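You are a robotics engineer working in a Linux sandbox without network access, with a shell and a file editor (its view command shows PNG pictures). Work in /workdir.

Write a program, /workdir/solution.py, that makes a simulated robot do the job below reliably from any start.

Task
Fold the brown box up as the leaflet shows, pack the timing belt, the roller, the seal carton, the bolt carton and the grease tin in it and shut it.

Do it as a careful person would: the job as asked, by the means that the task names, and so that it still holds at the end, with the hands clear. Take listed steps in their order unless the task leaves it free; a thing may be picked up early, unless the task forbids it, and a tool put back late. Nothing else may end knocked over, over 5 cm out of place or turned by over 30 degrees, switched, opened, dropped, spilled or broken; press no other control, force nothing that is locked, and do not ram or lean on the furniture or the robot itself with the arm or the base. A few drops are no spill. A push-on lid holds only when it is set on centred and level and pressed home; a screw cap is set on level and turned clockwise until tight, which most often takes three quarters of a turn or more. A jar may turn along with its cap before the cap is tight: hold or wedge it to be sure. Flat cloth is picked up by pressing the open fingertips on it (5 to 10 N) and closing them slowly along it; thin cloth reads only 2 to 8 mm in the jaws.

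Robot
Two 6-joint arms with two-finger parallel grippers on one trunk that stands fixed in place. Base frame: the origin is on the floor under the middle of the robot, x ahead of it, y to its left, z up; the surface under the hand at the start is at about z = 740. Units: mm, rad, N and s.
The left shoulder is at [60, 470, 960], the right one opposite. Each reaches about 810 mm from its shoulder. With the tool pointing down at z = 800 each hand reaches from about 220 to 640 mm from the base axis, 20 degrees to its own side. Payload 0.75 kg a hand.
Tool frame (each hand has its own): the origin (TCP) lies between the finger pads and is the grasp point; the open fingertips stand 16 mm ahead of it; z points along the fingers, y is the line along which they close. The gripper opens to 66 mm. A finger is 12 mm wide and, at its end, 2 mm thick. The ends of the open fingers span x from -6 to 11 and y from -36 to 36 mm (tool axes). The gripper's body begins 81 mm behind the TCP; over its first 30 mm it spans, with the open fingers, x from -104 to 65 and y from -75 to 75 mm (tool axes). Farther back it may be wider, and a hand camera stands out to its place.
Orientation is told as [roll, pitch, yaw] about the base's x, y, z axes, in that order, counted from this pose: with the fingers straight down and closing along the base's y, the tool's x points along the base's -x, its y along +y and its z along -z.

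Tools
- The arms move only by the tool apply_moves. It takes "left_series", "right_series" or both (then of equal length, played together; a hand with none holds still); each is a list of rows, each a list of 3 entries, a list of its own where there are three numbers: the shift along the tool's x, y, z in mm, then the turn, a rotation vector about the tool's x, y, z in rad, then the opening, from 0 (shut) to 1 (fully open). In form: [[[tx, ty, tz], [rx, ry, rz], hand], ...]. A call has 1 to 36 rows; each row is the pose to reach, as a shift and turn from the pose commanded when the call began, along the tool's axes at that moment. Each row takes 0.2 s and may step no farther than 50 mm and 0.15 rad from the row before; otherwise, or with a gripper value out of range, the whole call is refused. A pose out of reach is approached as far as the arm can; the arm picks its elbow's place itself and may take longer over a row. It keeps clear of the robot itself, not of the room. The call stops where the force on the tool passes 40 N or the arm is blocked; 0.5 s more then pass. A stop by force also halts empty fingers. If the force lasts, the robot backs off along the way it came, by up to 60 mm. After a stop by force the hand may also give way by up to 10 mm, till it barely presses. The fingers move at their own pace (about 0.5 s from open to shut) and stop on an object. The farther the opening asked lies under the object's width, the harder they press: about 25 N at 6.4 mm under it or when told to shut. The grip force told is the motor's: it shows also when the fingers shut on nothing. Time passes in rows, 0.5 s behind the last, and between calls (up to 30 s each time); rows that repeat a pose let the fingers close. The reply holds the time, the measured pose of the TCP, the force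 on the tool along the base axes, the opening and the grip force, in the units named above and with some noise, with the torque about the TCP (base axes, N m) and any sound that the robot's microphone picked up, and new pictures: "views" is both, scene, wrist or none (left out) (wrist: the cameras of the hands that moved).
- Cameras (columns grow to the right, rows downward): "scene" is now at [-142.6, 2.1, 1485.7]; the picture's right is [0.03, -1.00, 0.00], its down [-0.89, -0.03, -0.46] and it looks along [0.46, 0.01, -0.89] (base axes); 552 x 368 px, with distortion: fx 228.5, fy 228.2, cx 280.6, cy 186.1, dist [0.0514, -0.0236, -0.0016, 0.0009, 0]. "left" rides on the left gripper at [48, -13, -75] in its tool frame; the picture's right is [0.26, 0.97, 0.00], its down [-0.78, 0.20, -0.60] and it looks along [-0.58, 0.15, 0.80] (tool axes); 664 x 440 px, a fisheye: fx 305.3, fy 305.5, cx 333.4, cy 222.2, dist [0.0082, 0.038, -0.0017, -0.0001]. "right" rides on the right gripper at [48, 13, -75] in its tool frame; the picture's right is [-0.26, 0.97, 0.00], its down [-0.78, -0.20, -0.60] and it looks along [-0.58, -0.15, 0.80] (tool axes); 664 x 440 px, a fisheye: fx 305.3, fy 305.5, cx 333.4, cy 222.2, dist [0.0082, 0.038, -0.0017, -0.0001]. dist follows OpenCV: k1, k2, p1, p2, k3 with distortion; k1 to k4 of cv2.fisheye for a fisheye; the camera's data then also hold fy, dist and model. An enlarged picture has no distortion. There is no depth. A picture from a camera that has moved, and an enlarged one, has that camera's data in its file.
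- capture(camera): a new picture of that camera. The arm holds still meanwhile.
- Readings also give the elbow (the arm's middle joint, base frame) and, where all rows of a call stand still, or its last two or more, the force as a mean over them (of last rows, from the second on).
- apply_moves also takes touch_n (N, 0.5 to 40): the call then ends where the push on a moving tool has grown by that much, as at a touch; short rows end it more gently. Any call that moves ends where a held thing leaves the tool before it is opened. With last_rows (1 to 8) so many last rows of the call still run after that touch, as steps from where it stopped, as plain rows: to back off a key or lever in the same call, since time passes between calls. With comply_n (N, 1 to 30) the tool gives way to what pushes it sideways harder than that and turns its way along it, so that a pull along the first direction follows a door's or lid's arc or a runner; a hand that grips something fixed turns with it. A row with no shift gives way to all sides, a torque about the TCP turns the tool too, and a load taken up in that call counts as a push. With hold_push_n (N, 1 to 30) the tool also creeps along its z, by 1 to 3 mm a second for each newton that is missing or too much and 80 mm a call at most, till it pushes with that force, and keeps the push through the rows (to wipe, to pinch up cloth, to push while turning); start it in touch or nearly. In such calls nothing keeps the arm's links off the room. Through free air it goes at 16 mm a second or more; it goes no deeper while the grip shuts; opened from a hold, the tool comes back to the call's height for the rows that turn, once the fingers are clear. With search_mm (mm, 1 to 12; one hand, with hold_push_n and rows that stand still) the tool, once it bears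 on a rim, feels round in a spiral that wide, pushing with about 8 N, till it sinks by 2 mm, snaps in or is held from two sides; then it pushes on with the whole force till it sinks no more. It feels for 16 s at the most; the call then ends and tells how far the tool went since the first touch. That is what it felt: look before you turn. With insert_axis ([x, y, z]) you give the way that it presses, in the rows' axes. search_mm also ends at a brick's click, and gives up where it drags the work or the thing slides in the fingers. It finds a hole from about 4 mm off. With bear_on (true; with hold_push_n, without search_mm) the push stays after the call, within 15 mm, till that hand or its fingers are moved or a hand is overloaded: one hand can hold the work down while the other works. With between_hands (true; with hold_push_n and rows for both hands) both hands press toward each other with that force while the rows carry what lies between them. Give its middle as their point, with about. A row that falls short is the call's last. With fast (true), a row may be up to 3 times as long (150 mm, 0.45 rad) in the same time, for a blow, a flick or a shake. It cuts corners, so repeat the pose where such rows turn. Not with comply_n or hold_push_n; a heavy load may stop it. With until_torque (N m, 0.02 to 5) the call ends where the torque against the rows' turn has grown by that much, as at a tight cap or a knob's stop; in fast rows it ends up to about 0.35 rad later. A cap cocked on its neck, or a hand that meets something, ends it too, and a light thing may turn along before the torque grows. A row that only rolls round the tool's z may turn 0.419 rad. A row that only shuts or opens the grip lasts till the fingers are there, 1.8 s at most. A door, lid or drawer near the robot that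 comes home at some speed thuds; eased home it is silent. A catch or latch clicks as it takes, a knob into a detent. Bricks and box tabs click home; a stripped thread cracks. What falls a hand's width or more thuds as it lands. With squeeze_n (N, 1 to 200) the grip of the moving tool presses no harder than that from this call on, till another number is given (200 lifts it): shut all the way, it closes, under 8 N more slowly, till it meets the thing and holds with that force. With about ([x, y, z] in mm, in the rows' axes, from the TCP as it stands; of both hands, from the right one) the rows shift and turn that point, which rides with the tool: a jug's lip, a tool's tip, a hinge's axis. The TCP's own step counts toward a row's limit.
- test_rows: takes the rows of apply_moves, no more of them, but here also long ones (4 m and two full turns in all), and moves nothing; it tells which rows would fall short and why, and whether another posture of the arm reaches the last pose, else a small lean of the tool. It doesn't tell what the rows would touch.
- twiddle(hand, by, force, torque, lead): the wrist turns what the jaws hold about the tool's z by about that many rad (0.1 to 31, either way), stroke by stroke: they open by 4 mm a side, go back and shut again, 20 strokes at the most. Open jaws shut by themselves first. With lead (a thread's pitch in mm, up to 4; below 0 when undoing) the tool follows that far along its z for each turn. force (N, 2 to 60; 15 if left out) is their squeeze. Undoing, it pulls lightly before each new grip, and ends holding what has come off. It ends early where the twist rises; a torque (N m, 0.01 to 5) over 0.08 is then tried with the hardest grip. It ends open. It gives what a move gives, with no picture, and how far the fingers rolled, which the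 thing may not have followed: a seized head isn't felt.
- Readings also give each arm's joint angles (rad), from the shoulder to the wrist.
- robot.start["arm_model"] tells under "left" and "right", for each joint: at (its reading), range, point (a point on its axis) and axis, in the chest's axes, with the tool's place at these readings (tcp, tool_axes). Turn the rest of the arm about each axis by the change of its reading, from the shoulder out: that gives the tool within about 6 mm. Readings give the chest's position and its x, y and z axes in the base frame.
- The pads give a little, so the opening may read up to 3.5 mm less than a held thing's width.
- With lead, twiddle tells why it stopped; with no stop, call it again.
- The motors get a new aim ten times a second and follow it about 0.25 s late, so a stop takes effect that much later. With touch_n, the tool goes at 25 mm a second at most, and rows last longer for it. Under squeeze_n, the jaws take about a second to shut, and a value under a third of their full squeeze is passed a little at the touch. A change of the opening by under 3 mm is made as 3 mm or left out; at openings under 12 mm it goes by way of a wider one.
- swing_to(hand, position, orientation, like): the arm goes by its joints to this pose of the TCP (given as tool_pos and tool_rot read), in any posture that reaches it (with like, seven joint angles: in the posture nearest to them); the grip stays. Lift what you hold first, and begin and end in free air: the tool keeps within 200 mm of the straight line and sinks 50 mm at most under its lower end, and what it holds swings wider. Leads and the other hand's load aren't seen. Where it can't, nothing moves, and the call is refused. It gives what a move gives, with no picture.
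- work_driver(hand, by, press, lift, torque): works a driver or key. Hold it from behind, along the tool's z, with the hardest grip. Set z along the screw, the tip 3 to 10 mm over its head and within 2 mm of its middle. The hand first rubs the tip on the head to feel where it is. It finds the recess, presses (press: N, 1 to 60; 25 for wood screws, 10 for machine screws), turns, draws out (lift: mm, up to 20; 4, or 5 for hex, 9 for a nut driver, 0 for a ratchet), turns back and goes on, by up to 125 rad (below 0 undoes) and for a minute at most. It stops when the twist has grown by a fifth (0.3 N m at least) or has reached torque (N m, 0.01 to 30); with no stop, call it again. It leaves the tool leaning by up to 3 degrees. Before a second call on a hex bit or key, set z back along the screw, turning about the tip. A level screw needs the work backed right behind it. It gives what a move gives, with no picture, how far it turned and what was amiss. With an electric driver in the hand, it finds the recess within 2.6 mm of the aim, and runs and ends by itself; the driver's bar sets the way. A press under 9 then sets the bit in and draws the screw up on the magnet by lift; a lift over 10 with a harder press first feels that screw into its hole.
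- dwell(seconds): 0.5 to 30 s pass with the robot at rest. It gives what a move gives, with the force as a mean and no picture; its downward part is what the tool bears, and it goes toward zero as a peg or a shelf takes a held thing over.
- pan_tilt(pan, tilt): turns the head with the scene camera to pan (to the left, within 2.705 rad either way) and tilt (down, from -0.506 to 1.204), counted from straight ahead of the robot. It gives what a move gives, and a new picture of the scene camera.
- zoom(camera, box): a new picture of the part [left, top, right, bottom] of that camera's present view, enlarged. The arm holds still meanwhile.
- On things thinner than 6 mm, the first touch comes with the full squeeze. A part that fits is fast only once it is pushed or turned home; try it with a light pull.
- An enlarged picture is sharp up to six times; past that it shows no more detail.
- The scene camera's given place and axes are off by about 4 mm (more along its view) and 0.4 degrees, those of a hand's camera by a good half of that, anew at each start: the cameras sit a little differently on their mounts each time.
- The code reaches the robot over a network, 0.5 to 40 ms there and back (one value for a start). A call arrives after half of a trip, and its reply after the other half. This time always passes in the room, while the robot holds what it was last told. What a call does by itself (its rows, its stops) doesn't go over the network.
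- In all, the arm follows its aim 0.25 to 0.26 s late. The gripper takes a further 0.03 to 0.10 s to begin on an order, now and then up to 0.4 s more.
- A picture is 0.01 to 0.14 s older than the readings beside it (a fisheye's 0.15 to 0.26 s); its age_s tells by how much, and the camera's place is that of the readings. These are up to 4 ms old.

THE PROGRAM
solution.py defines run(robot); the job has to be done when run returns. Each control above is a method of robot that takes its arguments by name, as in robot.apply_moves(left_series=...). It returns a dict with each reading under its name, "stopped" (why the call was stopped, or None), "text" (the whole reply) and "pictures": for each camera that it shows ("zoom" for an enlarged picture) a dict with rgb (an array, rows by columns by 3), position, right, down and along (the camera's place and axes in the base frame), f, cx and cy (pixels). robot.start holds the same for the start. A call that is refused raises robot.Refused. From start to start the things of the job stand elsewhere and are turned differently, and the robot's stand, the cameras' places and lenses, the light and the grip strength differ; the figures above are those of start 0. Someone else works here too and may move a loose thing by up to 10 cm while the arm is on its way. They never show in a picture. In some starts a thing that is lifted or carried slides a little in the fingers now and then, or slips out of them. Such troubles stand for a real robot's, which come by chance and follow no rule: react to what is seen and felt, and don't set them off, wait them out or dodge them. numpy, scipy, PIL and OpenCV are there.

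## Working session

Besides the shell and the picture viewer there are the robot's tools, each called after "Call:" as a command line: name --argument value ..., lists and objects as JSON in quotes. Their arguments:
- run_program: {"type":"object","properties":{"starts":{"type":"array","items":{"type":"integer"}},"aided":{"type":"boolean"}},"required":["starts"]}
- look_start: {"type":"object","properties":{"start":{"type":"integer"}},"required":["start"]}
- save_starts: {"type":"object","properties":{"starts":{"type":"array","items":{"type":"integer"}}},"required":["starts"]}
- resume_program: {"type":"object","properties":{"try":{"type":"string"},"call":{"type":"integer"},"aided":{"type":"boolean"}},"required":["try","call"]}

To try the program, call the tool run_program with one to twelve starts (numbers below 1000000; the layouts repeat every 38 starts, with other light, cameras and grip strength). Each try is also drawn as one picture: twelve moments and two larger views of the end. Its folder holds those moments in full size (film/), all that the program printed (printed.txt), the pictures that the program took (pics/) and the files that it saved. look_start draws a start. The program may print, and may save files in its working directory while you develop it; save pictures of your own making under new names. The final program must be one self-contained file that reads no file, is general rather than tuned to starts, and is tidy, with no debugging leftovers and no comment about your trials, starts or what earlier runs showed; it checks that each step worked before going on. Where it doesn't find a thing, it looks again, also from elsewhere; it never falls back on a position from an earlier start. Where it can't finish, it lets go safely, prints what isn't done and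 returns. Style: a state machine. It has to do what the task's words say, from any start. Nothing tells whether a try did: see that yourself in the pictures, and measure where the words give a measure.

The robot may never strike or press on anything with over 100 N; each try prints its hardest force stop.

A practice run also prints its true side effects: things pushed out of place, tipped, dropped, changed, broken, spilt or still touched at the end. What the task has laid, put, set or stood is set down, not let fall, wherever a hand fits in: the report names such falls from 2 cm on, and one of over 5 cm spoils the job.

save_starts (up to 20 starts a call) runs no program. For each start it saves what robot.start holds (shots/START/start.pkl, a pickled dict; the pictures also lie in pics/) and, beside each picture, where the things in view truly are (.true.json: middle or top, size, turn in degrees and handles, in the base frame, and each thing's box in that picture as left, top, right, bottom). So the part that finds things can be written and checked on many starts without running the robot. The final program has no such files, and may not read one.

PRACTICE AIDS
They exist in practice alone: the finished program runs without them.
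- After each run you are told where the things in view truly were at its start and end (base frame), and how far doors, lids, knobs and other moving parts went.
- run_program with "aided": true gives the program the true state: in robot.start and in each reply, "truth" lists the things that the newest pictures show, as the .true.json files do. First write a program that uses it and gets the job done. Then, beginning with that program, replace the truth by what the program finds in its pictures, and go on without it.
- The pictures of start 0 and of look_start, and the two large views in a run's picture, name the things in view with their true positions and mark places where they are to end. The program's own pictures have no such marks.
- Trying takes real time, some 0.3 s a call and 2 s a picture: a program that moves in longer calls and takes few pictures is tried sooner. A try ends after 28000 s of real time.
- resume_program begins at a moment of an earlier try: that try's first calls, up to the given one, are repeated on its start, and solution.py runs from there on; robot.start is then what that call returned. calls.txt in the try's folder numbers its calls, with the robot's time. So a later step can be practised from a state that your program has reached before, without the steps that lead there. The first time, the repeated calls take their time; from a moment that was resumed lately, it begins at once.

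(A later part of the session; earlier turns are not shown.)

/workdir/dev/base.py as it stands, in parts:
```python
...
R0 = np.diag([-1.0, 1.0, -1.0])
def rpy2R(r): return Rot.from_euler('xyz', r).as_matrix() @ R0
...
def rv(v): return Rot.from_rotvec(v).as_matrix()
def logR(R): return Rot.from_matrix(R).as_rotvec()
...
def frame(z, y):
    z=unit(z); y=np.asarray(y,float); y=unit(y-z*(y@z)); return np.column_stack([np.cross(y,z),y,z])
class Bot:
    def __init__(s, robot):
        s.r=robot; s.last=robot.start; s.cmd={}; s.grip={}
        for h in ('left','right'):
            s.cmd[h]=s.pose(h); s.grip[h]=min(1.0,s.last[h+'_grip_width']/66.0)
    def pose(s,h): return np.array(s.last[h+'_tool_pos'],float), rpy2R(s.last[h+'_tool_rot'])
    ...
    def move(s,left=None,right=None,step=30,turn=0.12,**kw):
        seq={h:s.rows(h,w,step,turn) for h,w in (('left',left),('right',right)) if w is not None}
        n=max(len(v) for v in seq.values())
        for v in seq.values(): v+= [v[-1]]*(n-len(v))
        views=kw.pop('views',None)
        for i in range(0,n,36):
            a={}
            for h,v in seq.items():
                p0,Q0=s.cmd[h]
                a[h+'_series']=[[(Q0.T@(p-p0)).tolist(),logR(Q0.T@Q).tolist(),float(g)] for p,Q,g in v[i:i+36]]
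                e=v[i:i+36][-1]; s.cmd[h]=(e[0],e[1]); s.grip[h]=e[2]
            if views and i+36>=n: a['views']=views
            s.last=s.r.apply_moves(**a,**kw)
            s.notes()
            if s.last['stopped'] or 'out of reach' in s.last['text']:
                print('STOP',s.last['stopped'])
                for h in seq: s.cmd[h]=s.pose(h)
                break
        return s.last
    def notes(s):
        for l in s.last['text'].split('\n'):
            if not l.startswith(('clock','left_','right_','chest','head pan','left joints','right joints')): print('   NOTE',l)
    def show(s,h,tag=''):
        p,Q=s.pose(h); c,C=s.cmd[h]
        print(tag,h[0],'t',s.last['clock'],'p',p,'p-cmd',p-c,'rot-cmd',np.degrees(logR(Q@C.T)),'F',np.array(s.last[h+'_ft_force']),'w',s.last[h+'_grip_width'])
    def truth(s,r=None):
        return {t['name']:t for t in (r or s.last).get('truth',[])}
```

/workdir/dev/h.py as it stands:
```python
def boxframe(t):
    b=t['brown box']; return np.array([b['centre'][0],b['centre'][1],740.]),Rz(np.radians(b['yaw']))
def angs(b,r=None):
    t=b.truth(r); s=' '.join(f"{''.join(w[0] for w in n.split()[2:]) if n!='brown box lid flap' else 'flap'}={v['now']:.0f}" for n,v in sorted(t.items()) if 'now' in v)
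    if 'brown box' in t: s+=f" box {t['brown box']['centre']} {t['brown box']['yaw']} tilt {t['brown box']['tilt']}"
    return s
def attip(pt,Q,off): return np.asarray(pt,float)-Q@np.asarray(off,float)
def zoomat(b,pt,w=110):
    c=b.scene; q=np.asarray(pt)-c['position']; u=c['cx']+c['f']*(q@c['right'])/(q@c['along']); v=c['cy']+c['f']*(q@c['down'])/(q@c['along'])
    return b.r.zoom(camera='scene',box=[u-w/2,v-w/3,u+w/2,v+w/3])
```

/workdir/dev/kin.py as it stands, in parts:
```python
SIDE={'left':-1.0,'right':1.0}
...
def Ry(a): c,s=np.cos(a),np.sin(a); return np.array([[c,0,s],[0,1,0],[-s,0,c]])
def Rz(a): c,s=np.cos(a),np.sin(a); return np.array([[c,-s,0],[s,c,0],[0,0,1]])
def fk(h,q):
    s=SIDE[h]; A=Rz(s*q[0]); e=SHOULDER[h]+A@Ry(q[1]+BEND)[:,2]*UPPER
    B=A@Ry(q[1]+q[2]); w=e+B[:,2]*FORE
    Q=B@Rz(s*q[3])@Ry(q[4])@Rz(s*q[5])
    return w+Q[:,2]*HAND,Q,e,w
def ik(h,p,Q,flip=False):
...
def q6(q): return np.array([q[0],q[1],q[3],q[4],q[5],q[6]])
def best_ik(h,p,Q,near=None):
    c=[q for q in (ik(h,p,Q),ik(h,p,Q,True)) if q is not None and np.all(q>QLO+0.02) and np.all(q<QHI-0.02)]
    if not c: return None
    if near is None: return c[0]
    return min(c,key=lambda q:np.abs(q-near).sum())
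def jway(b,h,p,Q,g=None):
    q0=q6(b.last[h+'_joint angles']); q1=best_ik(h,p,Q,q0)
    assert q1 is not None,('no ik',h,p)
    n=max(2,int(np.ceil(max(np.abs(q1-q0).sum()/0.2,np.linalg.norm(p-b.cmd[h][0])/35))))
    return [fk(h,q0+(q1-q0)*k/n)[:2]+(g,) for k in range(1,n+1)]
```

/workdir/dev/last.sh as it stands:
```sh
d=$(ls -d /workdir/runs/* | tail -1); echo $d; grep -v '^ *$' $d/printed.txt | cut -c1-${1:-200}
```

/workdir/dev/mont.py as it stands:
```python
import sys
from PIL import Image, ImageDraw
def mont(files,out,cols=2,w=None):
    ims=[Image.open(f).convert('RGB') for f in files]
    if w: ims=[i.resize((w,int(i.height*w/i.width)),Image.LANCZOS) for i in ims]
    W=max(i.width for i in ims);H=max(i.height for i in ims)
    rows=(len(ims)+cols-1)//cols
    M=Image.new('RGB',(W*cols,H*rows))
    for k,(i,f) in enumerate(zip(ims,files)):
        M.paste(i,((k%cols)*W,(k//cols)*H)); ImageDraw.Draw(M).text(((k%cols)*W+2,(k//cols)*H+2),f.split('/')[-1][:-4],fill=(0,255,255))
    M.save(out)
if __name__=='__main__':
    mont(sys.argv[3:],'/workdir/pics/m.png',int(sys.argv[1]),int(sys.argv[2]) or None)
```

View /workdir/pics/m.png

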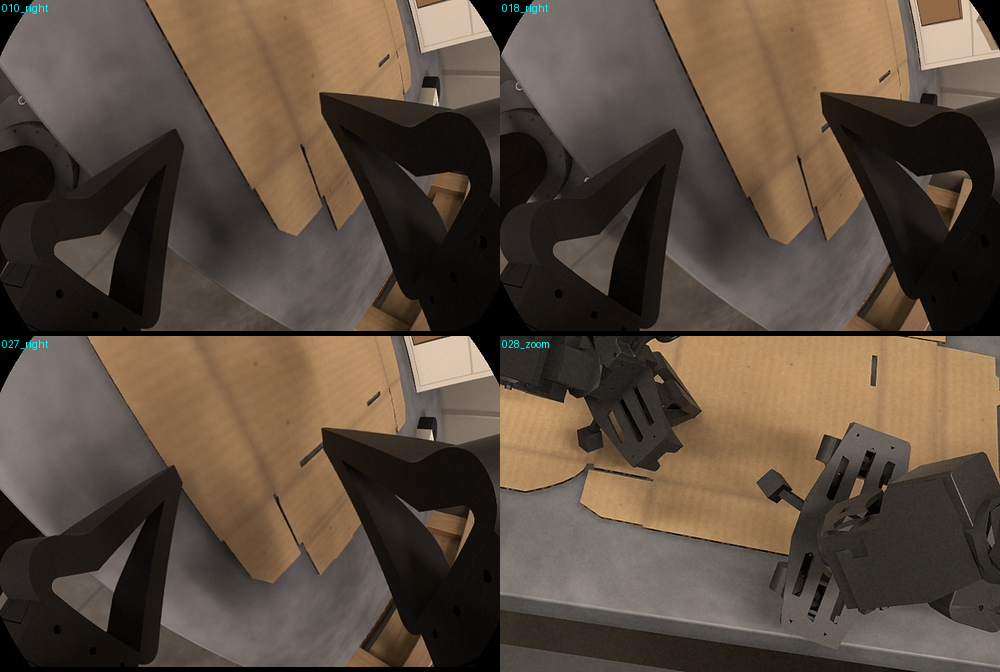

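```bash
cd /workdir; cat > dev/e5.py <<'EOF'
def run(robot):
    b=Bot(robot); rng=np.random.default_rng(0); log=[]
    for c,t in (((350,200,900),0.0),((400,110,900),0.7),((480,400,900),0.0)):
        Q={h:rv([0,0,0])@Rz(SIDE[h]*0.8)@Ry(-t)@R0 for h in SIDE}
        P={h:np.array([c[0],-SIDE[h]*c[1],c[2]],float) for h in SIDE}
        b.move(left=jway(b,'left',P['left'],Q['left']),right=jway(b,'right',P['right'],Q['right']),step=50,turn=0.15)
        for i in range(22):
            a=rng.choice([0.01,0.03,0.06])
            w={}
            for h in SIDE:
                q=ik(h,P[h],Q[h])+rng.uniform(-1,1,6)*a*np.array([0.7,0.7,1,2,2,2]); p,R,_,_=fk(h,q); w[h]=[(p,R)]*(1 if i%2 else 4)
            b.move(**w,step=45)
            log.append(({h:b.cmd[h] for h in SIDE},{k:v for k,v in b.last.items() if k not in('pictures','text')}))
    pickle.dump(log,open('log.pkl','wb'))
EOF
cat dev/base.py dev/kin.py dev/h.py dev/e5.py > solution.py
```

```text
(no output)
```

Call:
run_program --starts '[3,16]'

```text
start 3: the program ran to its end; ended at 85 s after 69 calls; force stops 0; side effects: none; picture: runs/010_start3/film.png
truly, at the start (base frame, mm): brown box middle [471.0, -46.0, 741.0], turned -5.0 degrees; timing belt middle [647.0, -276.0, 753.0], turned -160.0 degrees; brown box inside top [471.0, -44.0, 743.0], turned -5.0 degrees; roller middle [495.0, -353.0, 753.0], turned -121.0 degrees; seal carton middle [696.0, 361.0, 751.0], turned 65.0 degrees; bolt carton middle [570.0, 406.0, 752.0], turned -100.0 degrees; grease tin middle [358.0, 323.0, 752.0], turned 149.0 degrees; brown box left front ear middle [336.0, -152.0, 741.0], turned to -0.0 degrees (shut 90.0, open 0.0); brown box left side middle [346.0, -35.0, 741.0], turned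 to 0.0 degrees (shut 90.0, open 0.0); brown box left back ear middle [355.0, 80.0, 741.0], turned to 0.0 degrees (shut 90.0, open 0.0); brown box left lid wing middle [375.0, 193.0, 741.0], turned to 0.0 degrees (shut 90.0, open 0.0); brown box front wall middle [461.0, -161.0, 741.0], turned to -0.0 degrees (shut 90.0, open 0.0); brown box wall top middle [459.0, -188.0, 741.0], turned to -0.0 degrees (shut 90.0, open 0.0); brown box inner wall middle [456.0, -215.0, 741.0], turned to 0.0 degrees (shut 90.0, open 0.0); brown box back wall middle [480.0, 70.0, 741.0], turned to -0.0 degrees (shut 90.0, open 0.0); brown box lid middle [490.0, 180.0, 741.0], turned to 0.0 degrees (shut 90.0, open 0.0)
truly, at the end (base frame, mm): brown box middle [471.0, -46.0, 741.0], turned -5.0 degrees; timing belt middle [647.0, -276.0, 753.0], turned -160.0 degrees; brown box inside top [471.0, -44.0, 743.0], turned -5.0 degrees; roller middle [495.0, -353.0, 753.0], turned -121.0 degrees; seal carton middle [696.0, 361.0, 751.0], turned 65.0 degrees; bolt carton middle [570.0, 406.0, 752.0], turned -100.0 degrees; grease tin middle [358.0, 323.0, 752.0], turned 149.0 degrees; brown box lid flap middle [499.0, 286.0, 741.0], turned to 0.0 degrees (shut 90.0, open 0.0); brown box inner wall middle [456.0, -215.0, 741.0], turned to 0.0 degrees (shut 90.0, open 0.0); brown box wall top middle [459.0, -188.0, 741.0], turned to -0.0 degrees (shut 90.0, open 0.0); brown box front wall middle [461.0, -161.0, 741.0], turned to -0.0 degrees (shut 90.0, open 0.0); brown box lid middle [490.0, 180.0, 741.0], turned to 0.0 degrees (shut 90.0, open 0.0); brown box right front ear middle [586.0, -173.0, 741.0], turned to -0.0 degrees (shut 90.0, open 0.0); brown box left lid wing middle [375.0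, 193.0, 741.0], turned to 0.0 degrees (shut 90.0, open 0.0); brown box left front ear middle [336.0, -152.0, 741.0], turned to -0.0 degrees (shut 90.0, open 0.0); brown box right lid wing middle [605.0, 173.0, 741.0], turned to 0.0 degrees (shut 90.0, open 0.0)
truly, parts that move: brown box left front ear turns from 90 (shut) to 0 (open) degrees: -0 at the start, -0 to -0 on the way, -0 at the end; brown box left side turns from 90 (shut) to 0 (open) degrees: 0 at the start, 0 to 0 on the way, 0 at the end; brown box left back ear turns from 90 (shut) to 0 (open) degrees: 0 at the start, 0 to 0 on the way, 0 at the end; brown box left lid wing turns from 90 (shut) to 0 (open) degrees: 0 at the start, 0 to 0 on the way, 0 at the end; brown box front wall turns from 90 (shut) to 0 (open) degrees: -0 at the start, -0 to -0 on the way, -0 at the end; brown box wall top turns from 90 (shut) to 0 (open) degrees: -0 at the start, -0 to -0 on the way, -0 at the end; brown box inner wall turns from 90 (shut) to 0 (open) degrees: 0 at the start, 0 to 0 on the way, 0 at the end; brown box back wall turns from 90 (shut) to 0 (open) degrees: -0 at the start, -0 to -0 on the way, -0 at the end

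start 16: the program ran to its end; ended at 86 s after 69 calls; force stops 0; side effects: none; picture: runs/010_start16/film.png
truly, at the start (base frame, mm): brown box middle [501.0, -34.0, 741.0], turned 10.0 degrees; timing belt middle [623.0, -364.0, 753.0], turned 139.0 degrees; brown box inside top [501.0, -32.0, 743.0], turned 10.0 degrees; roller middle [378.0, -267.0, 753.0], turned 112.0 degrees; seal carton middle [372.0, 463.0, 751.0], turned 147.0 degrees; bolt carton middle [488.0, 397.0, 752.0], turned 177.0 degrees; grease tin middle [567.0, 499.0, 752.0], turned 174.0 degrees; brown box lid flap middle [443.0, 293.0, 741.0], turned to 0.0 degrees (shut 90.0, open 0.0); brown box left lid wing middle [347.0, 172.0, 741.0], turned to 0.0 degrees (shut 90.0, open 0.0); brown box lid middle [462.0, 189.0, 741.0], turned to 0.0 degrees (shut 90.0, open 0.0); brown box left side middle [377.0, -56.0, 741.0], turned to 0.0 degrees (shut 90.0, open 0.0); brown box right lid wing middle [575.0, 212.0, 741.0], turned to 0.0 degrees (shut 90.0, open 0.0); brown box left back ear middle [357.0, 58.0, 741.0], turned to 0.0 degrees (shut 90.0, open 0.0); brown box left front ear middle [398.0, -171.0, 741.0], turned to -0.0 degrees (shut 90.0, open 0.0); brown box back wall middle [481.0, 80.0, 741.0], turned to -0.0 degrees (shut 90.0, open 0.0); brown box right back ear middle [604.0, 101.0, 741.0], turned to 0.0 degrees (shut 90.0, open 0.0)
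truly, at the end (base frame, mm): brown box middle [501.0, -34.0, 741.0], turned 10.0 degrees; timing belt middle [623.0, -364.0, 753.0], turned 139.0 degrees; brown box inside top [501.0, -32.0, 743.0], turned 10.0 degrees; roller middle [378.0, -267.0, 753.0], turned 112.0 degrees; seal carton middle [372.0, 463.0, 751.0], turned 147.0 degrees; bolt carton middle [488.0, 397.0, 752.0], turned 177.0 degrees; grease tin middle [567.0, 499.0, 752.0], turned 174.0 degrees; brown box lid flap middle [443.0, 293.0, 741.0], turned to 0.0 degrees (shut 90.0, open 0.0); brown box inner wall middle [530.0, -201.0, 741.0], turned to 0.0 degrees (shut 90.0, open 0.0); brown box wall top middle [526.0, -175.0, 741.0], turned to -0.0 degrees (shut 90.0, open 0.0); brown box left front ear middle [398.0, -171.0, 741.0], turned to -0.0 degrees (shut 90.0, open 0.0); brown box lid middle [462.0, 189.0, 741.0], turned to 0.0 degrees (shut 90.0, open 0.0); brown box right lid wing middle [575.0, 212.0, 741.0], turned to 0.0 degrees (shut 90.0, open 0.0); brown box front wall middle [521.0, -148.0, 741.0], turned to -0.0 degrees (shut 90.0, open 0.0); brown box left lid wing middle [347.0, 172.0, 741.0], turned to 0.0 degrees (shut 90.0, open 0.0); brown box right front ear middle [645.0, -128.0, 741.0], turned to -0.0 degrees (shut 90.0, open 0.0)
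truly, parts that move: brown box lid flap turns from 90 (shut) to 0 (open) degrees: 0 at the start, 0 to 0 on the way, 0 at the end; brown box left lid wing turns from 90 (shut) to 0 (open) degrees: 0 at the start, 0 to 0 on the way, 0 at the end; brown box lid turns from 90 (shut) to 0 (open) degrees: 0 at the start, 0 to 0 on the way, 0 at the end; brown box left side turns from 90 (shut) to 0 (open) degrees: 0 at the start, 0 to 0 on the way, 0 at the end; brown box right lid wing turns from 90 (shut) to 0 (open) degrees: 0 at the start, 0 to 0 on the way, 0 at the end; brown box left back ear turns from 90 (shut) to 0 (open) degrees: 0 at the start, 0 to 0 on the way, 0 at the end; brown box left front ear turns from 90 (shut) to 0 (open) degrees: -0 at the start, -0 to -0 on the way, -0 at the end; brown box back wall turns from 90 (shut) to 0 (open) degrees: -0 at the start, -0 to -0 on the way, -0 at the end
```

```bash
cd /workdir; cat dev/base.py dev/kin.py > dev/lib0.py; cat > dev/a5.py <<'EOF'
from lib0 import *
import glob
np.set_printoptions(precision=2,suppress=True)
def jac(h,q):
    p,Q,_,_=fk(h,q); J=np.zeros((6,6))
    for i in range(6):
        d=q.copy(); d[i]+=1e-6; p2,Q2,_,_=fk(h,d); J[:3,i]=(p2-p)/1e-3; J[3:,i]=logR(Q2@Q.T)/1e-6
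    return J
from PIL import Image, ImageDraw
im=Image.new('RGB',(1500,1000),'white'); D=ImageDraw.Draw(im); row=0
for f in sorted(glob.glob('../runs/*/log.pkl'))[-2:]:
    log=pickle.load(open(f,'rb'))
    for h in SIDE:
        E=[];T=[];M=[];prev=None
        for c,r in log:
            qm=q6(r[h+'_joint angles']); qc=best_ik(h,*c[h],qm); qm2=best_ik(h,np.array(r[h+'_tool_pos']),rpy2R(r[h+'_tool_rot']),qm)
            E.append(qc-qm); T.append(jac(h,qm).T@np.r_[r[h+'_ft_force'],r[h+'_ft_torque']]); M.append(qm-prev if prev is not None else 0*qm); prev=qm
        E,T,M=map(np.array,(E,T,M))
        print(f,h,'kp',np.array([np.polyfit(E[:,i],T[:,i],1)[0] for i in range(6)]))
        print('   lag+ mrad',np.array([np.median(E[M[:,i]>0.008,i]) for i in range(6)])*1e3,'lag-',np.array([np.median(E[M[:,i]<-0.008,i]) for i in range(6)])*1e3)
        for i in range(6):
            x0,y0=125+250*i,125+250*row; D.line([x0-120,y0,x0+120,y0],fill='gray'); D.line([x0,y0-120,x0,y0+120],fill='gray')
            for k,(m,e) in enumerate(zip(M[:,i],E[:,i])):
                x,y=x0+np.clip(m*1500,-120,120),y0-e*6000; D.ellipse([x-2,y-2,x+2,y+2],fill=['red','green','blue'][k//22] if k%22%2==0 else None,outline=['red','green','blue'][k//22])
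        row+=1
im.save('../pics/m.png')
EOF
cd dev; python3 a5.py
```

```text
../runs/010_start16/log.pkl left kp [  1.88 -27.55 -91.42  -0.31 -20.06  -0.7 ]
   lag+ mrad [ 3.11  4.62  6.72  1.16 -0.67  4.8 ] lag- [ -1.47 -17.33  -3.41  -0.38  -7.16  -1.37]
../runs/010_start16/log.pkl right kp [  8.79 -37.76 -83.37  -0.67   3.4   -0.8 ]
   lag+ mrad [ 3.14  5.59  5.83 -9.04  1.86  8.72] lag- [ -2.06 -20.38  -7.   -12.89  -5.8    5.02]
../runs/010_start3/log.pkl left kp [  -7.18  -31.15 -103.17   -1.55  -15.99   -0.6 ]
   lag+ mrad [ 2.17  6.25  4.77 -0.96  2.44  3.38] lag- [ -0.63 -16.3   -5.84  -6.47  -5.52   0.86]
../runs/010_start3/log.pkl right kp [   9.82  -34.51 -100.39   -0.88   -9.77   -0.69]
   lag+ mrad [ 1.42  5.48  6.35 -3.1   2.75  3.7 ] lag- [ -0.96 -17.73  -7.1   -9.47  -4.85   2.84]
```

View /workdir/pics/m.png

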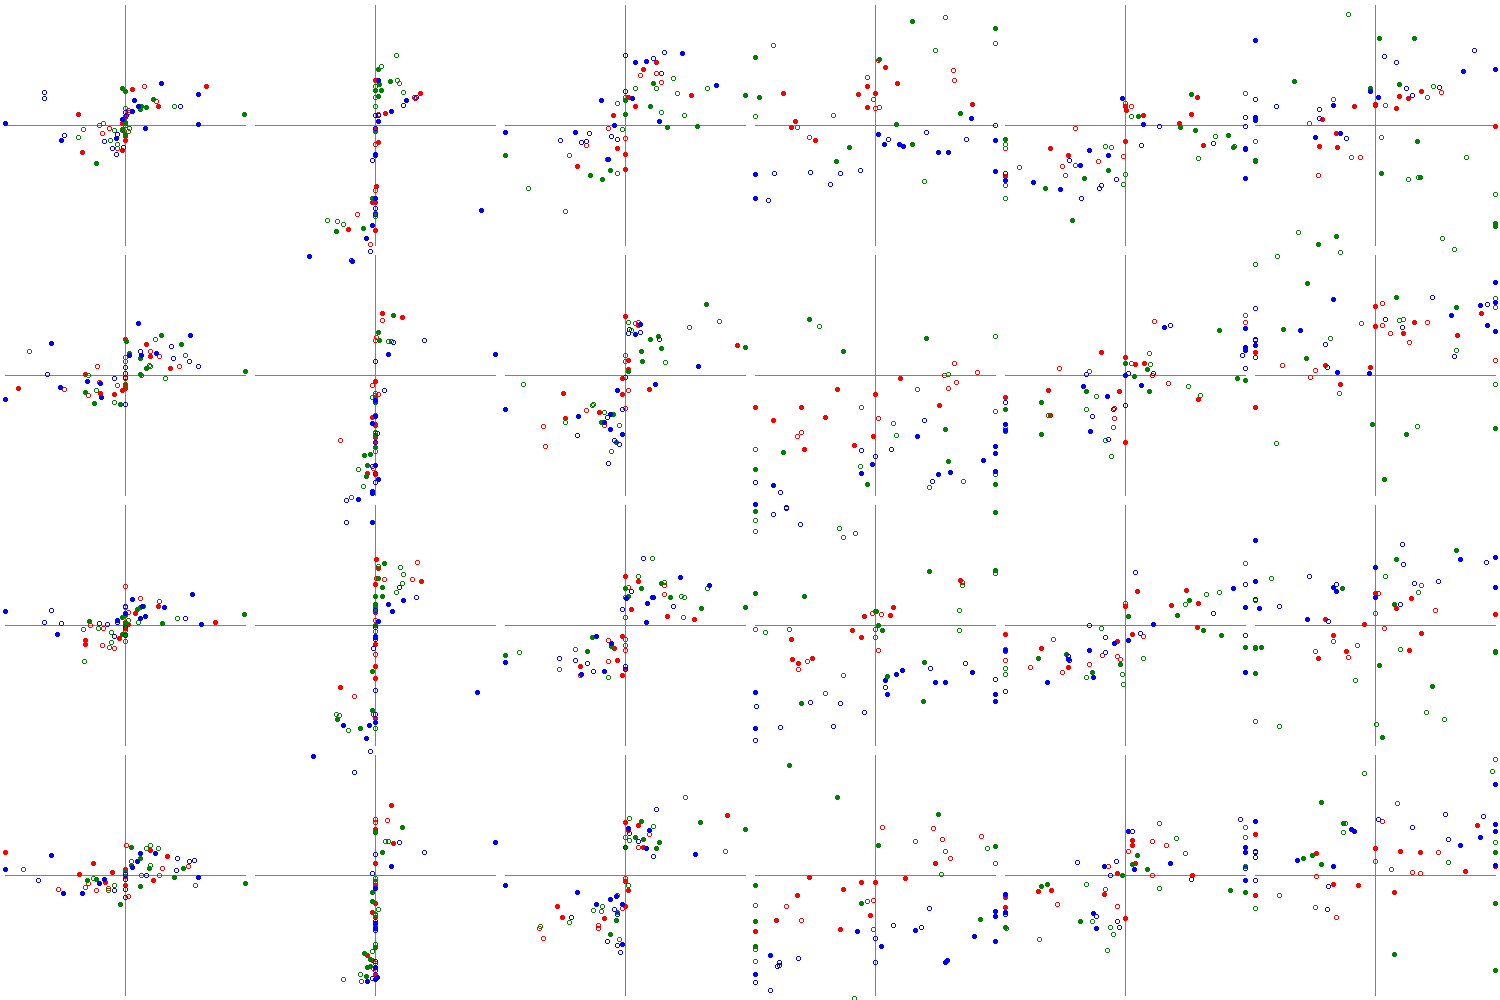

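```bash
cd /workdir; python3 - <<'EOF'
s=open('dev/base.py').read()
s=s.replace("('clock','left_'","('stops so far','clock','left_'")
s=s.replace("            s.notes()\n","            s.notes(); s.log.append((dict(s.cmd),{k:v for k,v in s.last.items() if k not in('pictures','text')}))\n").replace("s.cmd={};","s.cmd={}; s.log=[];")
s=s.replace("print('STOP',s.last['stopped'])","pass")
open('dev/base.py','w').write(s)
s=open('dev/h.py').read()
s=s.replace("if 'now' in v)","if abs(v.get('now',0))>0.5)")
open('dev/h.py','w').write(s)
EOF
cat > dev/e3.py <<'EOF'
def run(robot):
    b=Bot(robot); o,B=boxframe(b.truth()); b.scene=robot.start['pictures']['scene']
    W=lambda *p:o+B@np.array(p,float)
    t=np.radians(45); zl=np.array([0.3*np.sin(t),-0.954*np.sin(t),-np.cos(t)]); QL=frame(zl,[0.954,0.3,0])
    if QL[2,0]>0: QL=frame(zl,[-0.954,-0.3,0])
    C=(2.5,0,16); H=lambda z:attip(W(-40,25,z),QL,C)
    t=np.radians(25); zr=B@np.array([np.sin(t),0.35,-np.cos(t)]); QR=frame(zr,B@[1,0,0]); F=(2.5,-34.5,16)
    R=lambda x,z:(attip(W(-x,-50,z),QR,F),QR,1)
    def sh(tag):
        p,Q=b.pose('right'); print(tag,'tip',(p+Q@F-o)@B,'F',np.array(b.last['right_ft_force'])@B,'FL',np.array(b.last['left_ft_force'])@B,angs(b))
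    b.move(left=jway(b,'left',H(120),QL,1),right=jway(b,'right',R(160,120)[0],QR,1),step=50,turn=0.15)
    b.move(left=[(H(15),QL)],right=[R(160,15)])
    for z in (5,-3,-10,-17,-24,-30): b.move(left=[(H(z),QL)]); b.show('left',z)
    z=8
    while b.last['right_ft_force'][2]<4:
        z-=2; b.move(right=[R(160,z)]); sh(z)
    b.last=robot.capture(camera='right')
    z+=3; x=160
    while b.last['right_ft_force'][0]>-9 and x>130:
        x-=3; b.move(right=[R(x,z)]); sh(x)
    b.last=robot.capture(camera='right')
    for i in range(10):
        z+=3; x-=0.5; b.move(right=[R(x,z)]); sh(z)
    b.last=robot.capture(camera='right')
    zoomat(b,W(-100,0,0))
    pickle.dump(b.log,open('log.pkl','wb'))
    print(' '*2000)
EOF
cat dev/base.py dev/kin.py dev/h.py dev/e3.py > solution.py
```

```text
(no output)
```

Call:
run_program --starts '[3]' --aided true

```text
start 3: the program crashed; ended at 17 s after 15 calls; force stops 0; side effects: kit box is still touched; picture: runs/011_start3/film.png
truly, at the start (base frame, mm): brown box middle [471.0, -46.0, 741.0], turned -5.0 degrees; timing belt middle [647.0, -276.0, 753.0], turned -160.0 degrees; brown box inside top [471.0, -44.0, 743.0], turned -5.0 degrees; roller middle [495.0, -353.0, 753.0], turned -121.0 degrees; seal carton middle [696.0, 361.0, 751.0], turned 65.0 degrees; bolt carton middle [570.0, 406.0, 752.0], turned -100.0 degrees; grease tin middle [358.0, 323.0, 752.0], turned 149.0 degrees; brown box left front ear middle [336.0, -152.0, 741.0], turned to -0.0 degrees (shut 90.0, open 0.0); brown box left side middle [346.0, -35.0, 741.0], turned to 0.0 degrees (shut 90.0, open 0.0); brown box left back ear middle [355.0, 80.0, 741.0], turned to 0.0 degrees (shut 90.0, open 0.0);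 brown box left lid wing middle [375.0, 193.0, 741.0], turned to 0.0 degrees (shut 90.0, open 0.0); brown box front wall middle [461.0, -161.0, 741.0], turned to -0.0 degrees (shut 90.0, open 0.0); brown box wall top middle [459.0, -188.0, 741.0], turned to -0.0 degrees (shut 90.0, open 0.0); brown box inner wall middle [456.0, -215.0, 741.0], turned to 0.0 degrees (shut 90.0, open 0.0); brown box back wall middle [480.0, 70.0, 741.0], turned to -0.0 degrees (shut 90.0, open 0.0); brown box lid middle [490.0, 180.0, 741.0], turned to 0.0 degrees (shut 90.0, open 0.0)
truly, at the end (base frame, mm): brown box middle [474.0, -49.0, 741.0], turned -4.0 degrees; timing belt middle [647.0, -276.0, 753.0], turned -160.0 degrees; brown box inside top [474.0, -47.0, 743.0], turned -4.0 degrees; roller middle [495.0, -353.0, 753.0], turned -121.0 degrees; seal carton middle [696.0, 361.0, 751.0], turned 65.0 degrees; bolt carton middle [570.0, 406.0, 752.0], turned -100.0 degrees; grease tin middle [358.0, 323.0, 752.0], turned 149.0 degrees; brown box left front ear middle [339.0, -156.0, 742.0], turned to 0.0 degrees (shut 90.0, open 0.0); brown box left side middle [348.0, -39.0, 741.0], turned to 0.1 degrees (shut 90.0, open 0.0); brown box back wall middle [483.0, 66.0, 741.0], turned to 0.0 degrees (shut 90.0, open 0.0); brown box left back ear middle [357.0, 76.0, 742.0], turned to 0.0 degrees (shut 90.0, open 0.0); brown box front wall middle [465.0, -164.0, 741.0], turned to 0.0 degrees (shut 90.0, open 0.0); brown box wall top middle [462.0, -192.0, 742.0], turned to -0.0 degrees (shut 90.0, open 0.0); brown box right side middle [599.0, -59.0, 741.0], turned to 0.0 degrees (shut 90.0, open 0.0); brown box inner wall middle [460.0, -218.0, 742.0], turned to -0.0 degrees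 (shut 90.0, open 0.0); brown box right back ear middle [608.0, 56.0, 741.0], turned to 0.0 degrees (shut 90.0, open 0.0)
truly, parts that move: brown box left front ear turns from 90 (shut) to 0 (open) degrees: -0 at the start, -0 to -0 on the way, 0 at the end; brown box left side turns from 90 (shut) to 0 (open) degrees: 0 at the start, 0 to 0.1 on the way, 0.1 at the end; brown box left back ear turns from 90 (shut) to 0 (open) degrees: 0 at the start, 0 to 0 on the way, 0 at the end; brown box left lid wing turns from 90 (shut) to 0 (open) degrees: 0 at the start, 0 to 0 on the way, 0 at the end; brown box front wall turns from 90 (shut) to 0 (open) degrees: -0 at the start, -0 to -0 on the way, 0 at the end; brown box wall top turns from 90 (shut) to 0 (open) degrees: -0 at the start, -0 to -0 on the way, -0 at the end; brown box inner wall turns from 90 (shut) to 0 (open) degrees: 0 at the start, 0 to 0 on the way, -0 at the end; brown box back wall turns from 90 (shut) to 0 (open) degrees: -0 at the start, -0 to -0 on the way, 0 at the end
5 l t 9.1 p [429.1  -9.3 762.6] p-cmd [-1.4 -0.8  4.5] rot-cmd [-0.2  0.1 -0.1] F [-2.3  2.5  3.7] w 66.0
-3 l t 9.8 p [432.3 -13.  762.1] p-cmd [ 1.8 -4.5 12. ] rot-cmd [-1.1 -0.3  0.2] F [-2.5  1.7  7.5] w 66.0
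-10 l t 10.5 p [434.9 -16.1 762. ] p-cmd [ 4.4 -7.6 18.9] rot-cmd [-1.9 -0.5  0.4] F [-0.5  0.9 12.1] w 66.0
-17 l t 11.2 p [437.2 -18.5 761.7] p-cmd [  6.7 -10.   25.6] rot-cmd [-2.5 -0.7  0.8] F [-0.5  1.  14.4] w 66.0
-24 l t 12.0 p [439.3 -20.7 761.7] p-cmd [  8.8 -12.2  32.6] rot-cmd [-3.2 -0.9  1. ] F [-1.8  2.2 17.8] w 66.0
-30 l t 12.7 p [441.2 -22.7 761.3] p-cmd [ 10.7 -14.2  38.2] rot-cmd [-3.7 -1.1  1.2] F [-2.4  1.9 21.2] w 66.0
6 tip [-157.9  -48.1   10.7] F [-0.3  0.1  1.7] FL [-2.3  2.1 21.3]  box [474.0, -49.0, 741.0] -4.0 tilt 0
4 tip [-157.8  -47.9    9.6] F [ 0.  -0.1  1. ] FL [-2.1  2.2 20.6]  box [474.0, -49.0, 741.0] -4.0 tilt 0
2 tip [-157.9  -48.1    7. ] F [-0.6 -1.5  1.6] FL [-1.7  1.5 21.4]  box [474.0, -49.0, 741.0] -4.0 tilt 0
0 tip [-158.   -48.6    5. ] F [-0.3 -0.4  2. ] FL [-1.5  1.8 19.9]  box [474.0, -49.0, 741.0] -4.0 tilt 0
-2 tip [-158.2  -48.7    2.1] F [-0.9 -0.9  2.7] FL [-2.1  1.  21.1]  box [474.0, -49.0, 741.0] -4.0 tilt 0
-4 tip [-158.   -48.4    1.6] F [-3.8 -5.2  7.3] FL [-1.9  1.1 20.6]  box [474.0, -49.0, 741.0] -4.0 tilt 0
Traceback (most recent call last):
  File "solution.py", line 116, in run
    while b.last['right_ft_force'][0]>-9 and x>130:
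          ~~~~~~^^^^^^^^^^^^^^^^^^
KeyError: 'right_ft_force'
```

```bash
cd /workdir; sh dev/last.sh ; d=$(ls -d runs/* | tail -1); python3 dev/mont.py 2 500 $(ls $d/pics/*.png | grep -v 000_)
```

```text
/workdir/runs/011_start3
5 l t 9.1 p [429.1  -9.3 762.6] p-cmd [-1.4 -0.8  4.5] rot-cmd [-0.2  0.1 -0.1] F [-2.3  2.5  3.7] w 66.0
-3 l t 9.8 p [432.3 -13.  762.1] p-cmd [ 1.8 -4.5 12. ] rot-cmd [-1.1 -0.3  0.2] F [-2.5  1.7  7.5] w 66.0
-10 l t 10.5 p [434.9 -16.1 762. ] p-cmd [ 4.4 -7.6 18.9] rot-cmd [-1.9 -0.5  0.4] F [-0.5  0.9 12.1] w 66.0
-17 l t 11.2 p [437.2 -18.5 761.7] p-cmd [  6.7 -10.   25.6] rot-cmd [-2.5 -0.7  0.8] F [-0.5  1.  14.4] w 66.0
-24 l t 12.0 p [439.3 -20.7 761.7] p-cmd [  8.8 -12.2  32.6] rot-cmd [-3.2 -0.9  1. ] F [-1.8  2.2 17.8] w 66.0
-30 l t 12.7 p [441.2 -22.7 761.3] p-cmd [ 10.7 -14.2  38.2] rot-cmd [-3.7 -1.1  1.2] F [-2.4  1.9 21.2] w 66.0
6 tip [-157.9  -48.1   10.7] F [-0.3  0.1  1.7] FL [-2.3  2.1 21.3]  box [474.0, -49.0, 741.0] -4.0 tilt 0
4 tip [-157.8  -47.9    9.6] F [ 0.  -0.1  1. ] FL [-2.1  2.2 20.6]  box [474.0, -49.0, 741.0] -4.0 tilt 0
2 tip [-157.9  -48.1    7. ] F [-0.6 -1.5  1.6] FL [-1.7  1.5 21.4]  box [474.0, -49.0, 741.0] -4.0 tilt 0
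0 tip [-158.   -48.6    5. ] F [-0.3 -0.4  2. ] FL [-1.5  1.8 19.9]  box [474.0, -49.0, 741.0] -4.0 tilt 0
-2 tip [-158.2  -48.7    2.1] F [-0.9 -0.9  2.7] FL [-2.1  1.  21.1]  box [474.0, -49.0, 741.0] -4.0 tilt 0
-4 tip [-158.   -48.4    1.6] F [-3.8 -5.2  7.3] FL [-1.9  1.1 20.6]  box [474.0, -49.0, 741.0] -4.0 tilt 0
Traceback (most recent call last):
  File "solution.py", line 116, in run
    while b.last['right_ft_force'][0]>-9 and x>130:
          ~~~~~~^^^^^^^^^^^^^^^^^^
KeyError: 'right_ft_force'
```

View /workdir/pics/m.png

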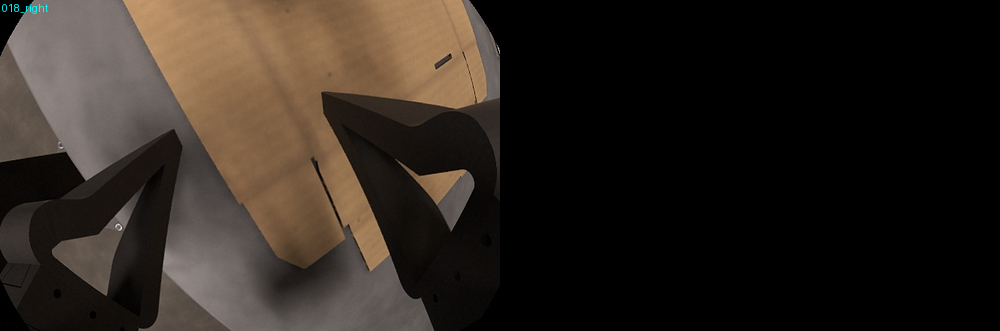

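```bash
cd /workdir; sed -i "s/b.last=robot.capture(camera='right')/b.last={**b.last,**robot.capture(camera='right')}/; s/b.show('left',z)/pass/" dev/e3.py; cat dev/base.py dev/kin.py dev/h.py dev/e3.py > solution.py
```

```text
(no output)
```

Call:
run_program --starts '[3]' --aided true

```text
start 3: the program ran to its end; ended at 32 s after 38 calls; force stops 0; side effects: kit box is still touched; picture: runs/012_start3/film.png
truly, at the start (base frame, mm): brown box middle [471.0, -46.0, 741.0], turned -5.0 degrees; timing belt middle [647.0, -276.0, 753.0], turned -160.0 degrees; brown box inside top [471.0, -44.0, 743.0], turned -5.0 degrees; roller middle [495.0, -353.0, 753.0], turned -121.0 degrees; seal carton middle [696.0, 361.0, 751.0], turned 65.0 degrees; bolt carton middle [570.0, 406.0, 752.0], turned -100.0 degrees; grease tin middle [358.0, 323.0, 752.0], turned 149.0 degrees; brown box left front ear middle [336.0, -152.0, 741.0], turned to -0.0 degrees (shut 90.0, open 0.0); brown box left side middle [346.0, -35.0, 741.0], turned to 0.0 degrees (shut 90.0, open 0.0); brown box left back ear middle [355.0, 80.0, 741.0], turned to 0.0 degrees (shut 90.0, open 0.0); brown box left lid wing middle [375.0, 193.0, 741.0], turned to 0.0 degrees (shut 90.0, open 0.0); brown box front wall middle [461.0, -161.0, 741.0], turned to -0.0 degrees (shut 90.0, open 0.0); brown box wall top middle [459.0, -188.0, 741.0], turned to -0.0 degrees (shut 90.0, open 0.0); brown box inner wall middle [456.0, -215.0, 741.0], turned to 0.0 degrees (shut 90.0, open 0.0); brown box back wall middle [480.0, 70.0, 741.0], turned to -0.0 degrees (shut 90.0, open 0.0); brown box lid middle [490.0, 180.0, 741.0], turned to 0.0 degrees (shut 90.0, open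 0.0)
truly, at the end (base frame, mm): brown box middle [474.0, -49.0, 741.0], turned -4.0 degrees; timing belt middle [647.0, -276.0, 753.0], turned -160.0 degrees; brown box inside top [474.0, -47.0, 743.0], turned -4.0 degrees; roller middle [495.0, -353.0, 753.0], turned -121.0 degrees; seal carton middle [696.0, 361.0, 751.0], turned 65.0 degrees; bolt carton middle [570.0, 406.0, 752.0], turned -100.0 degrees; grease tin middle [358.0, 323.0, 752.0], turned 149.0 degrees; brown box left front ear middle [340.0, -156.0, 742.0], turned to 0.0 degrees (shut 90.0, open 0.0); brown box left side middle [348.0, -39.0, 741.0], turned to 0.0 degrees (shut 90.0, open 0.0); brown box back wall middle [483.0, 66.0, 741.0], turned to 0.0 degrees (shut 90.0, open 0.0); brown box front wall middle [465.0, -164.0, 741.0], turned to 0.0 degrees (shut 90.0, open 0.0); brown box left back ear middle [358.0, 76.0, 742.0], turned to 0.1 degrees (shut 90.0, open 0.0); brown box wall top middle [463.0, -192.0, 742.0], turned to -0.0 degrees (shut 90.0, open 0.0); brown box inner wall middle [461.0, -218.0, 742.0], turned to -0.0 degrees (shut 90.0, open 0.0); brown box right side middle [599.0, -59.0, 741.0], turned to 0.0 degrees (shut 90.0, open 0.0); brown box right back ear middle [608.0, 56.0, 741.0], turned to 0.0 degrees (shut 90.0, open 0.0)
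truly, parts that move: brown box left front ear turns from 90 (shut) to 0 (open) degrees: -0 at the start, -0 to -0 on the way, 0 at the end; brown box left side turns from 90 (shut) to 0 (open) degrees: 0 at the start, 0 to 0.1 on the way, 0 at the end; brown box left back ear turns from 90 (shut) to 0 (open) degrees: 0 at the start, 0 to 0.1 on the way, 0.1 at the end; brown box left lid wing turns from 90 (shut) to 0 (open) degrees: 0 at the start, 0 to 0 on the way, 0 at the end; brown box front wall turns from 90 (shut) to 0 (open) degrees: -0 at the start, -0 to -0 on the way, 0 at the end; brown box wall top turns from 90 (shut) to 0 (open) degrees: -0 at the start, -0 to -0 on the way, -0 at the end; brown box inner wall turns from 90 (shut) to 0 (open) degrees: 0 at the start, 0 to 0 on the way, -0 at the end; brown box back wall turns from 90 (shut) to 0 (open) degrees: -0 at the start, -0 to -0 on the way, 0 at the end
  -1.9] FL [-1.3  0.1 21.6]  box [474.0, -49.0, 741.0] -4.0 tilt 0
20 tip [-127.9  -54.    12.2] F [-0.4 -0.8 -3.6] FL [-0.9  1.5 20.5]  box [474.0, -49.0, 741.0] -4.0 tilt 0
23 tip [-128.1  -54.2   15.1] F [ 0.3  0.4 -1.9] FL [-0.1  1.5 21. ]  box [474.0, -49.0, 741.0] -4.0 tilt 0
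26 tip [-127.6  -53.2   18.3] F [-0.2  0.7 -2.2] FL [-1.4  0.8 19.8]  box [474.0, -49.0, 741.0] -4.0 tilt 0
29 tip [-127.3  -53.6   21.3] F [ 0.8 -0.1 -2.3] FL [-1.   1.6 21.1]  box [474.0, -49.0, 741.0] -4.0 tilt 0
```

```bash
cd /workdir; sh dev/last.sh ; d=$(ls -d runs/* | tail -1); python3 dev/mont.py 2 500 $(ls $d/pics/*.png | grep -v 000_)
```

```text
/workdir/runs/012_start3
6 tip [-157.9  -48.1   10.7] F [-0.3  0.1  1.7] FL [-2.3  2.1 21.3]  box [474.0, -49.0, 741.0] -4.0 tilt 0
4 tip [-157.8  -47.9    9.6] F [ 0.  -0.1  1. ] FL [-2.1  2.2 20.6]  box [474.0, -49.0, 741.0] -4.0 tilt 0
2 tip [-157.9  -48.1    7. ] F [-0.6 -1.5  1.6] FL [-1.7  1.5 21.4]  box [474.0, -49.0, 741.0] -4.0 tilt 0
0 tip [-158.   -48.6    5. ] F [-0.3 -0.4  2. ] FL [-1.5  1.8 19.9]  box [474.0, -49.0, 741.0] -4.0 tilt 0
-2 tip [-158.2  -48.7    2.1] F [-0.9 -0.9  2.7] FL [-2.1  1.  21.1]  box [474.0, -49.0, 741.0] -4.0 tilt 0
-4 tip [-158.   -48.4    1.6] F [-3.8 -5.2  7.3] FL [-1.9  1.1 20.6]  box [474.0, -49.0, 741.0] -4.0 tilt 0
157 tip [-157.9  -48.3    1.6] F [-2.7 -1.3  3.5] FL [-1.4  1.8 22.1]  box [474.0, -49.0, 741.0] -4.0 tilt 0
154 tip [-157.5  -48.3    1.8] F [-3.1 -2.2  4.4] FL [-1.5  1.1 21.7]  box [474.0, -49.0, 741.0] -4.0 tilt 0
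151 tip [-149.7  -51.6    1.8] F [-1.6 -3.   2. ] FL [-1.3  1.2 21.9]  box [474.0, -49.0, 741.0] -4.0 tilt 0
148 tip [-149.2  -50.     1.8] F [-2.5 -3.3  2.1] FL [-1.4  1.7 21.3]  box [474.0, -49.0, 741.0] -4.0 tilt 0
145 tip [-149.1  -48.8    1.8] F [-3.3 -2.6  1.9] FL [-1.4  1.9 20.6]  box [474.0, -49.0, 741.0] -4.0 tilt 0
142 tip [-148.9  -47.     1.9] F [-4.  -2.4  3.1] FL [-0.9  0.3 20.8]  box [474.0, -49.0, 741.0] -4.0 tilt 0
139 tip [-148.9  -45.     1.9] F [-5.5 -2.8  3.9] FL [-1.1  0.9 20.5]  box [474.0, -49.0, 741.0] -4.0 tilt 0
136 tip [-148.7  -43.6    1.8] F [-6.8 -2.   3.2] FL [-1.7  2.  21.3]  box [474.0, -49.0, 741.0] -4.0 tilt 0
133 tip [-148.4  -42.2    1.9] F [-7.2 -2.2  3.8] FL [-1.   0.6 21.1]  box [474.0, -49.0, 741.0] -4.0 tilt 0
130 tip [-148.4  -40.1    1.9] F [-9.4 -2.4  3.9] FL [-1.7  1.3 21.1]  box [474.0, -49.0, 741.0] -4.0 tilt 0
2 tip [-148.3  -40.3    1.8] F [-7.7 -1.4  3.8] FL [-1.2  0.8 21.1]  box [474.0, -49.0, 741.0] -4.0 tilt 0
5 tip [-148.3  -40.7    2. ] F [-6.3 -0.3  3.4] FL [-1.3  0.9 20.7]  box [474.0, -49.0, 741.0] -4.0 tilt 0
8 tip [-148.1  -42.3    2. ] F [-6.  -0.7  0.4] FL [-0.7  1.2 20.7]  box [474.0, -49.0, 741.0] -4.0 tilt 0
11 tip [-147.9  -44.     2. ] F [-5.1  2.2 -2.5] FL [-1.3  0.7 21.6]  box [474.0, -49.0, 741.0] -4.0 tilt 0
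14 tip [-128.8  -54.7    6.2] F [ 0.6 -0.4 -2.4] FL [-1.1  1.6 21.9]  box [474.0, -49.0, 741.0] -4.0 tilt 0
17 tip [-128.1  -54.2    8.9] F [ 0.9 -0.  -1.9] FL [-1.3  0.1 21.6]  box [474.0, -49.0, 741.0] -4.0 tilt 0
20 tip [-127.9  -54.    12.2] F [-0.4 -0.8 -3.6] FL [-0.9  1.5 20.5]  box [474.0, -49.0, 741.0] -4.0 tilt 0
23 tip [-128.1  -54.2   15.1] F [ 0.3  0.4 -1.9] FL [-0.1  1.5 21. ]  box [474.0, -49.0, 741.0] -4.0 tilt 0
26 tip [-127.6  -53.2   18.3] F [-0.2  0.7 -2.2] FL [-1.4  0.8 19.8]  box [474.0, -49.0, 741.0] -4.0 tilt 0
29 tip [-127.3  -53.6   21.3] F [ 0.8 -0.1 -2.3] FL [-1.   1.6 21.1]  box [474.0, -49.0, 741.0] -4.0 tilt 0
```

View /workdir/pics/m.png

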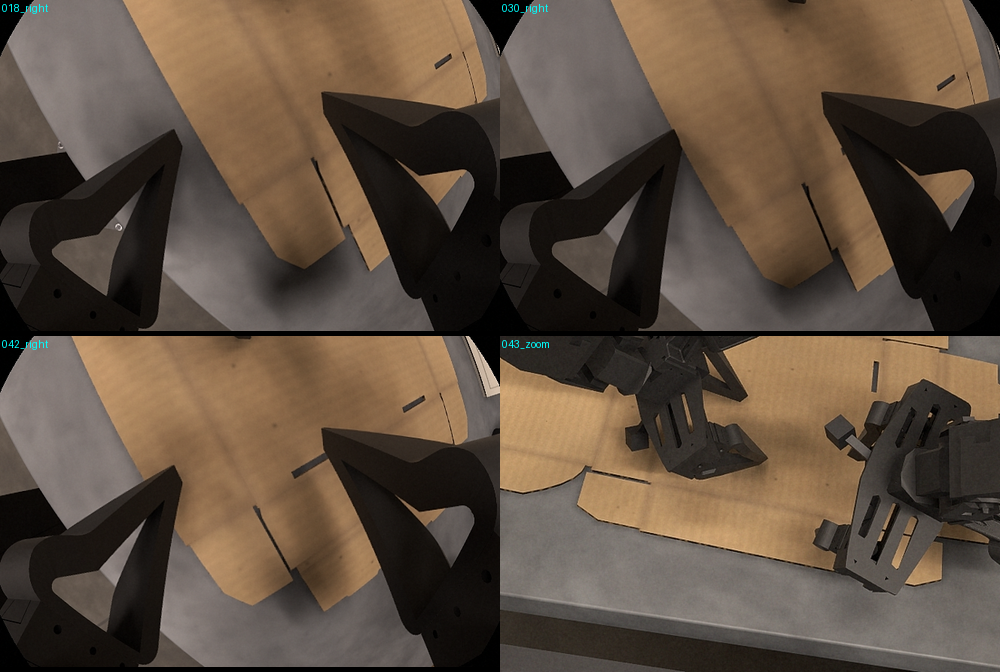

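```bash
cd /workdir; cat > dev/e3.py <<'EOF'
def run(robot):
    b=Bot(robot); o,B=boxframe(b.truth()); b.scene=robot.start['pictures']['scene']
    W=lambda *p:o+B@np.array(p,float)
    t=np.radians(45); zl=np.array([0.3*np.sin(t),-0.954*np.sin(t),-np.cos(t)]); QL=frame(zl,[0.954,0.3,0])
    if QL[2,0]>0: QL=frame(zl,[-0.954,-0.3,0])
    C=(2.5,0,16); H=lambda z:attip(W(0,40,z),QL,C)
    F=(2.5,-34.5,16)
    def sh(tag):
        p,Q=b.pose('right'); print(tag,'tip',(p+Q@F-o)@B,'F',np.array(b.last['right_ft_force'])@B,angs(b))
    for n,tilt in enumerate((3,15,30,50)):
        t=np.radians(tilt); zr=B@np.array([np.sin(t),0,-np.cos(t)]); QR=frame(zr,B@[1,0,0])
        R=lambda x,z:(attip(W(-x,-50,z),QR,F),QR,1)
        if n==0:
            b.move(left=jway(b,'left',H(120),QL,1),right=jway(b,'right',R(160,120)[0],QR,1),step=50,turn=0.15)
            b.move(left=[(H(15),QL)]); b.move(left=[(H(-30),QL)],step=8)
        print('TILT',tilt)
        b.move(right=[R(158,40),R(158,12)])
        z=6
        while b.last['right_ft_force'][2]<4:
            z-=2; b.move(right=[R(158,z)])
        sh(z)
        z+=3; x=158
        while b.last['right_ft_force'][0]>-13 and x>105:
            x-=6; b.move(right=[R(x,z)]); sh(x)
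        robot.capture(camera='right')
        for i in range(12):
            z+=2; b.move(right=[R(x,z)]); sh(z)
            if ((b.pose('right')[0]+b.pose('right')[1]@F-o)@B)[2]>12: break
        robot.capture(camera='right')
        if b.truth()['brown box left side']['now']>5: break
        b.move(right=[R(x,40)])
    zoomat(b,W(-100,0,0))
    pickle.dump(b.log,open('log.pkl','wb'))
    print(' '*2000)
EOF
cat dev/base.py dev/kin.py dev/h.py dev/e3.py > solution.py
```

```text
(no output)
```

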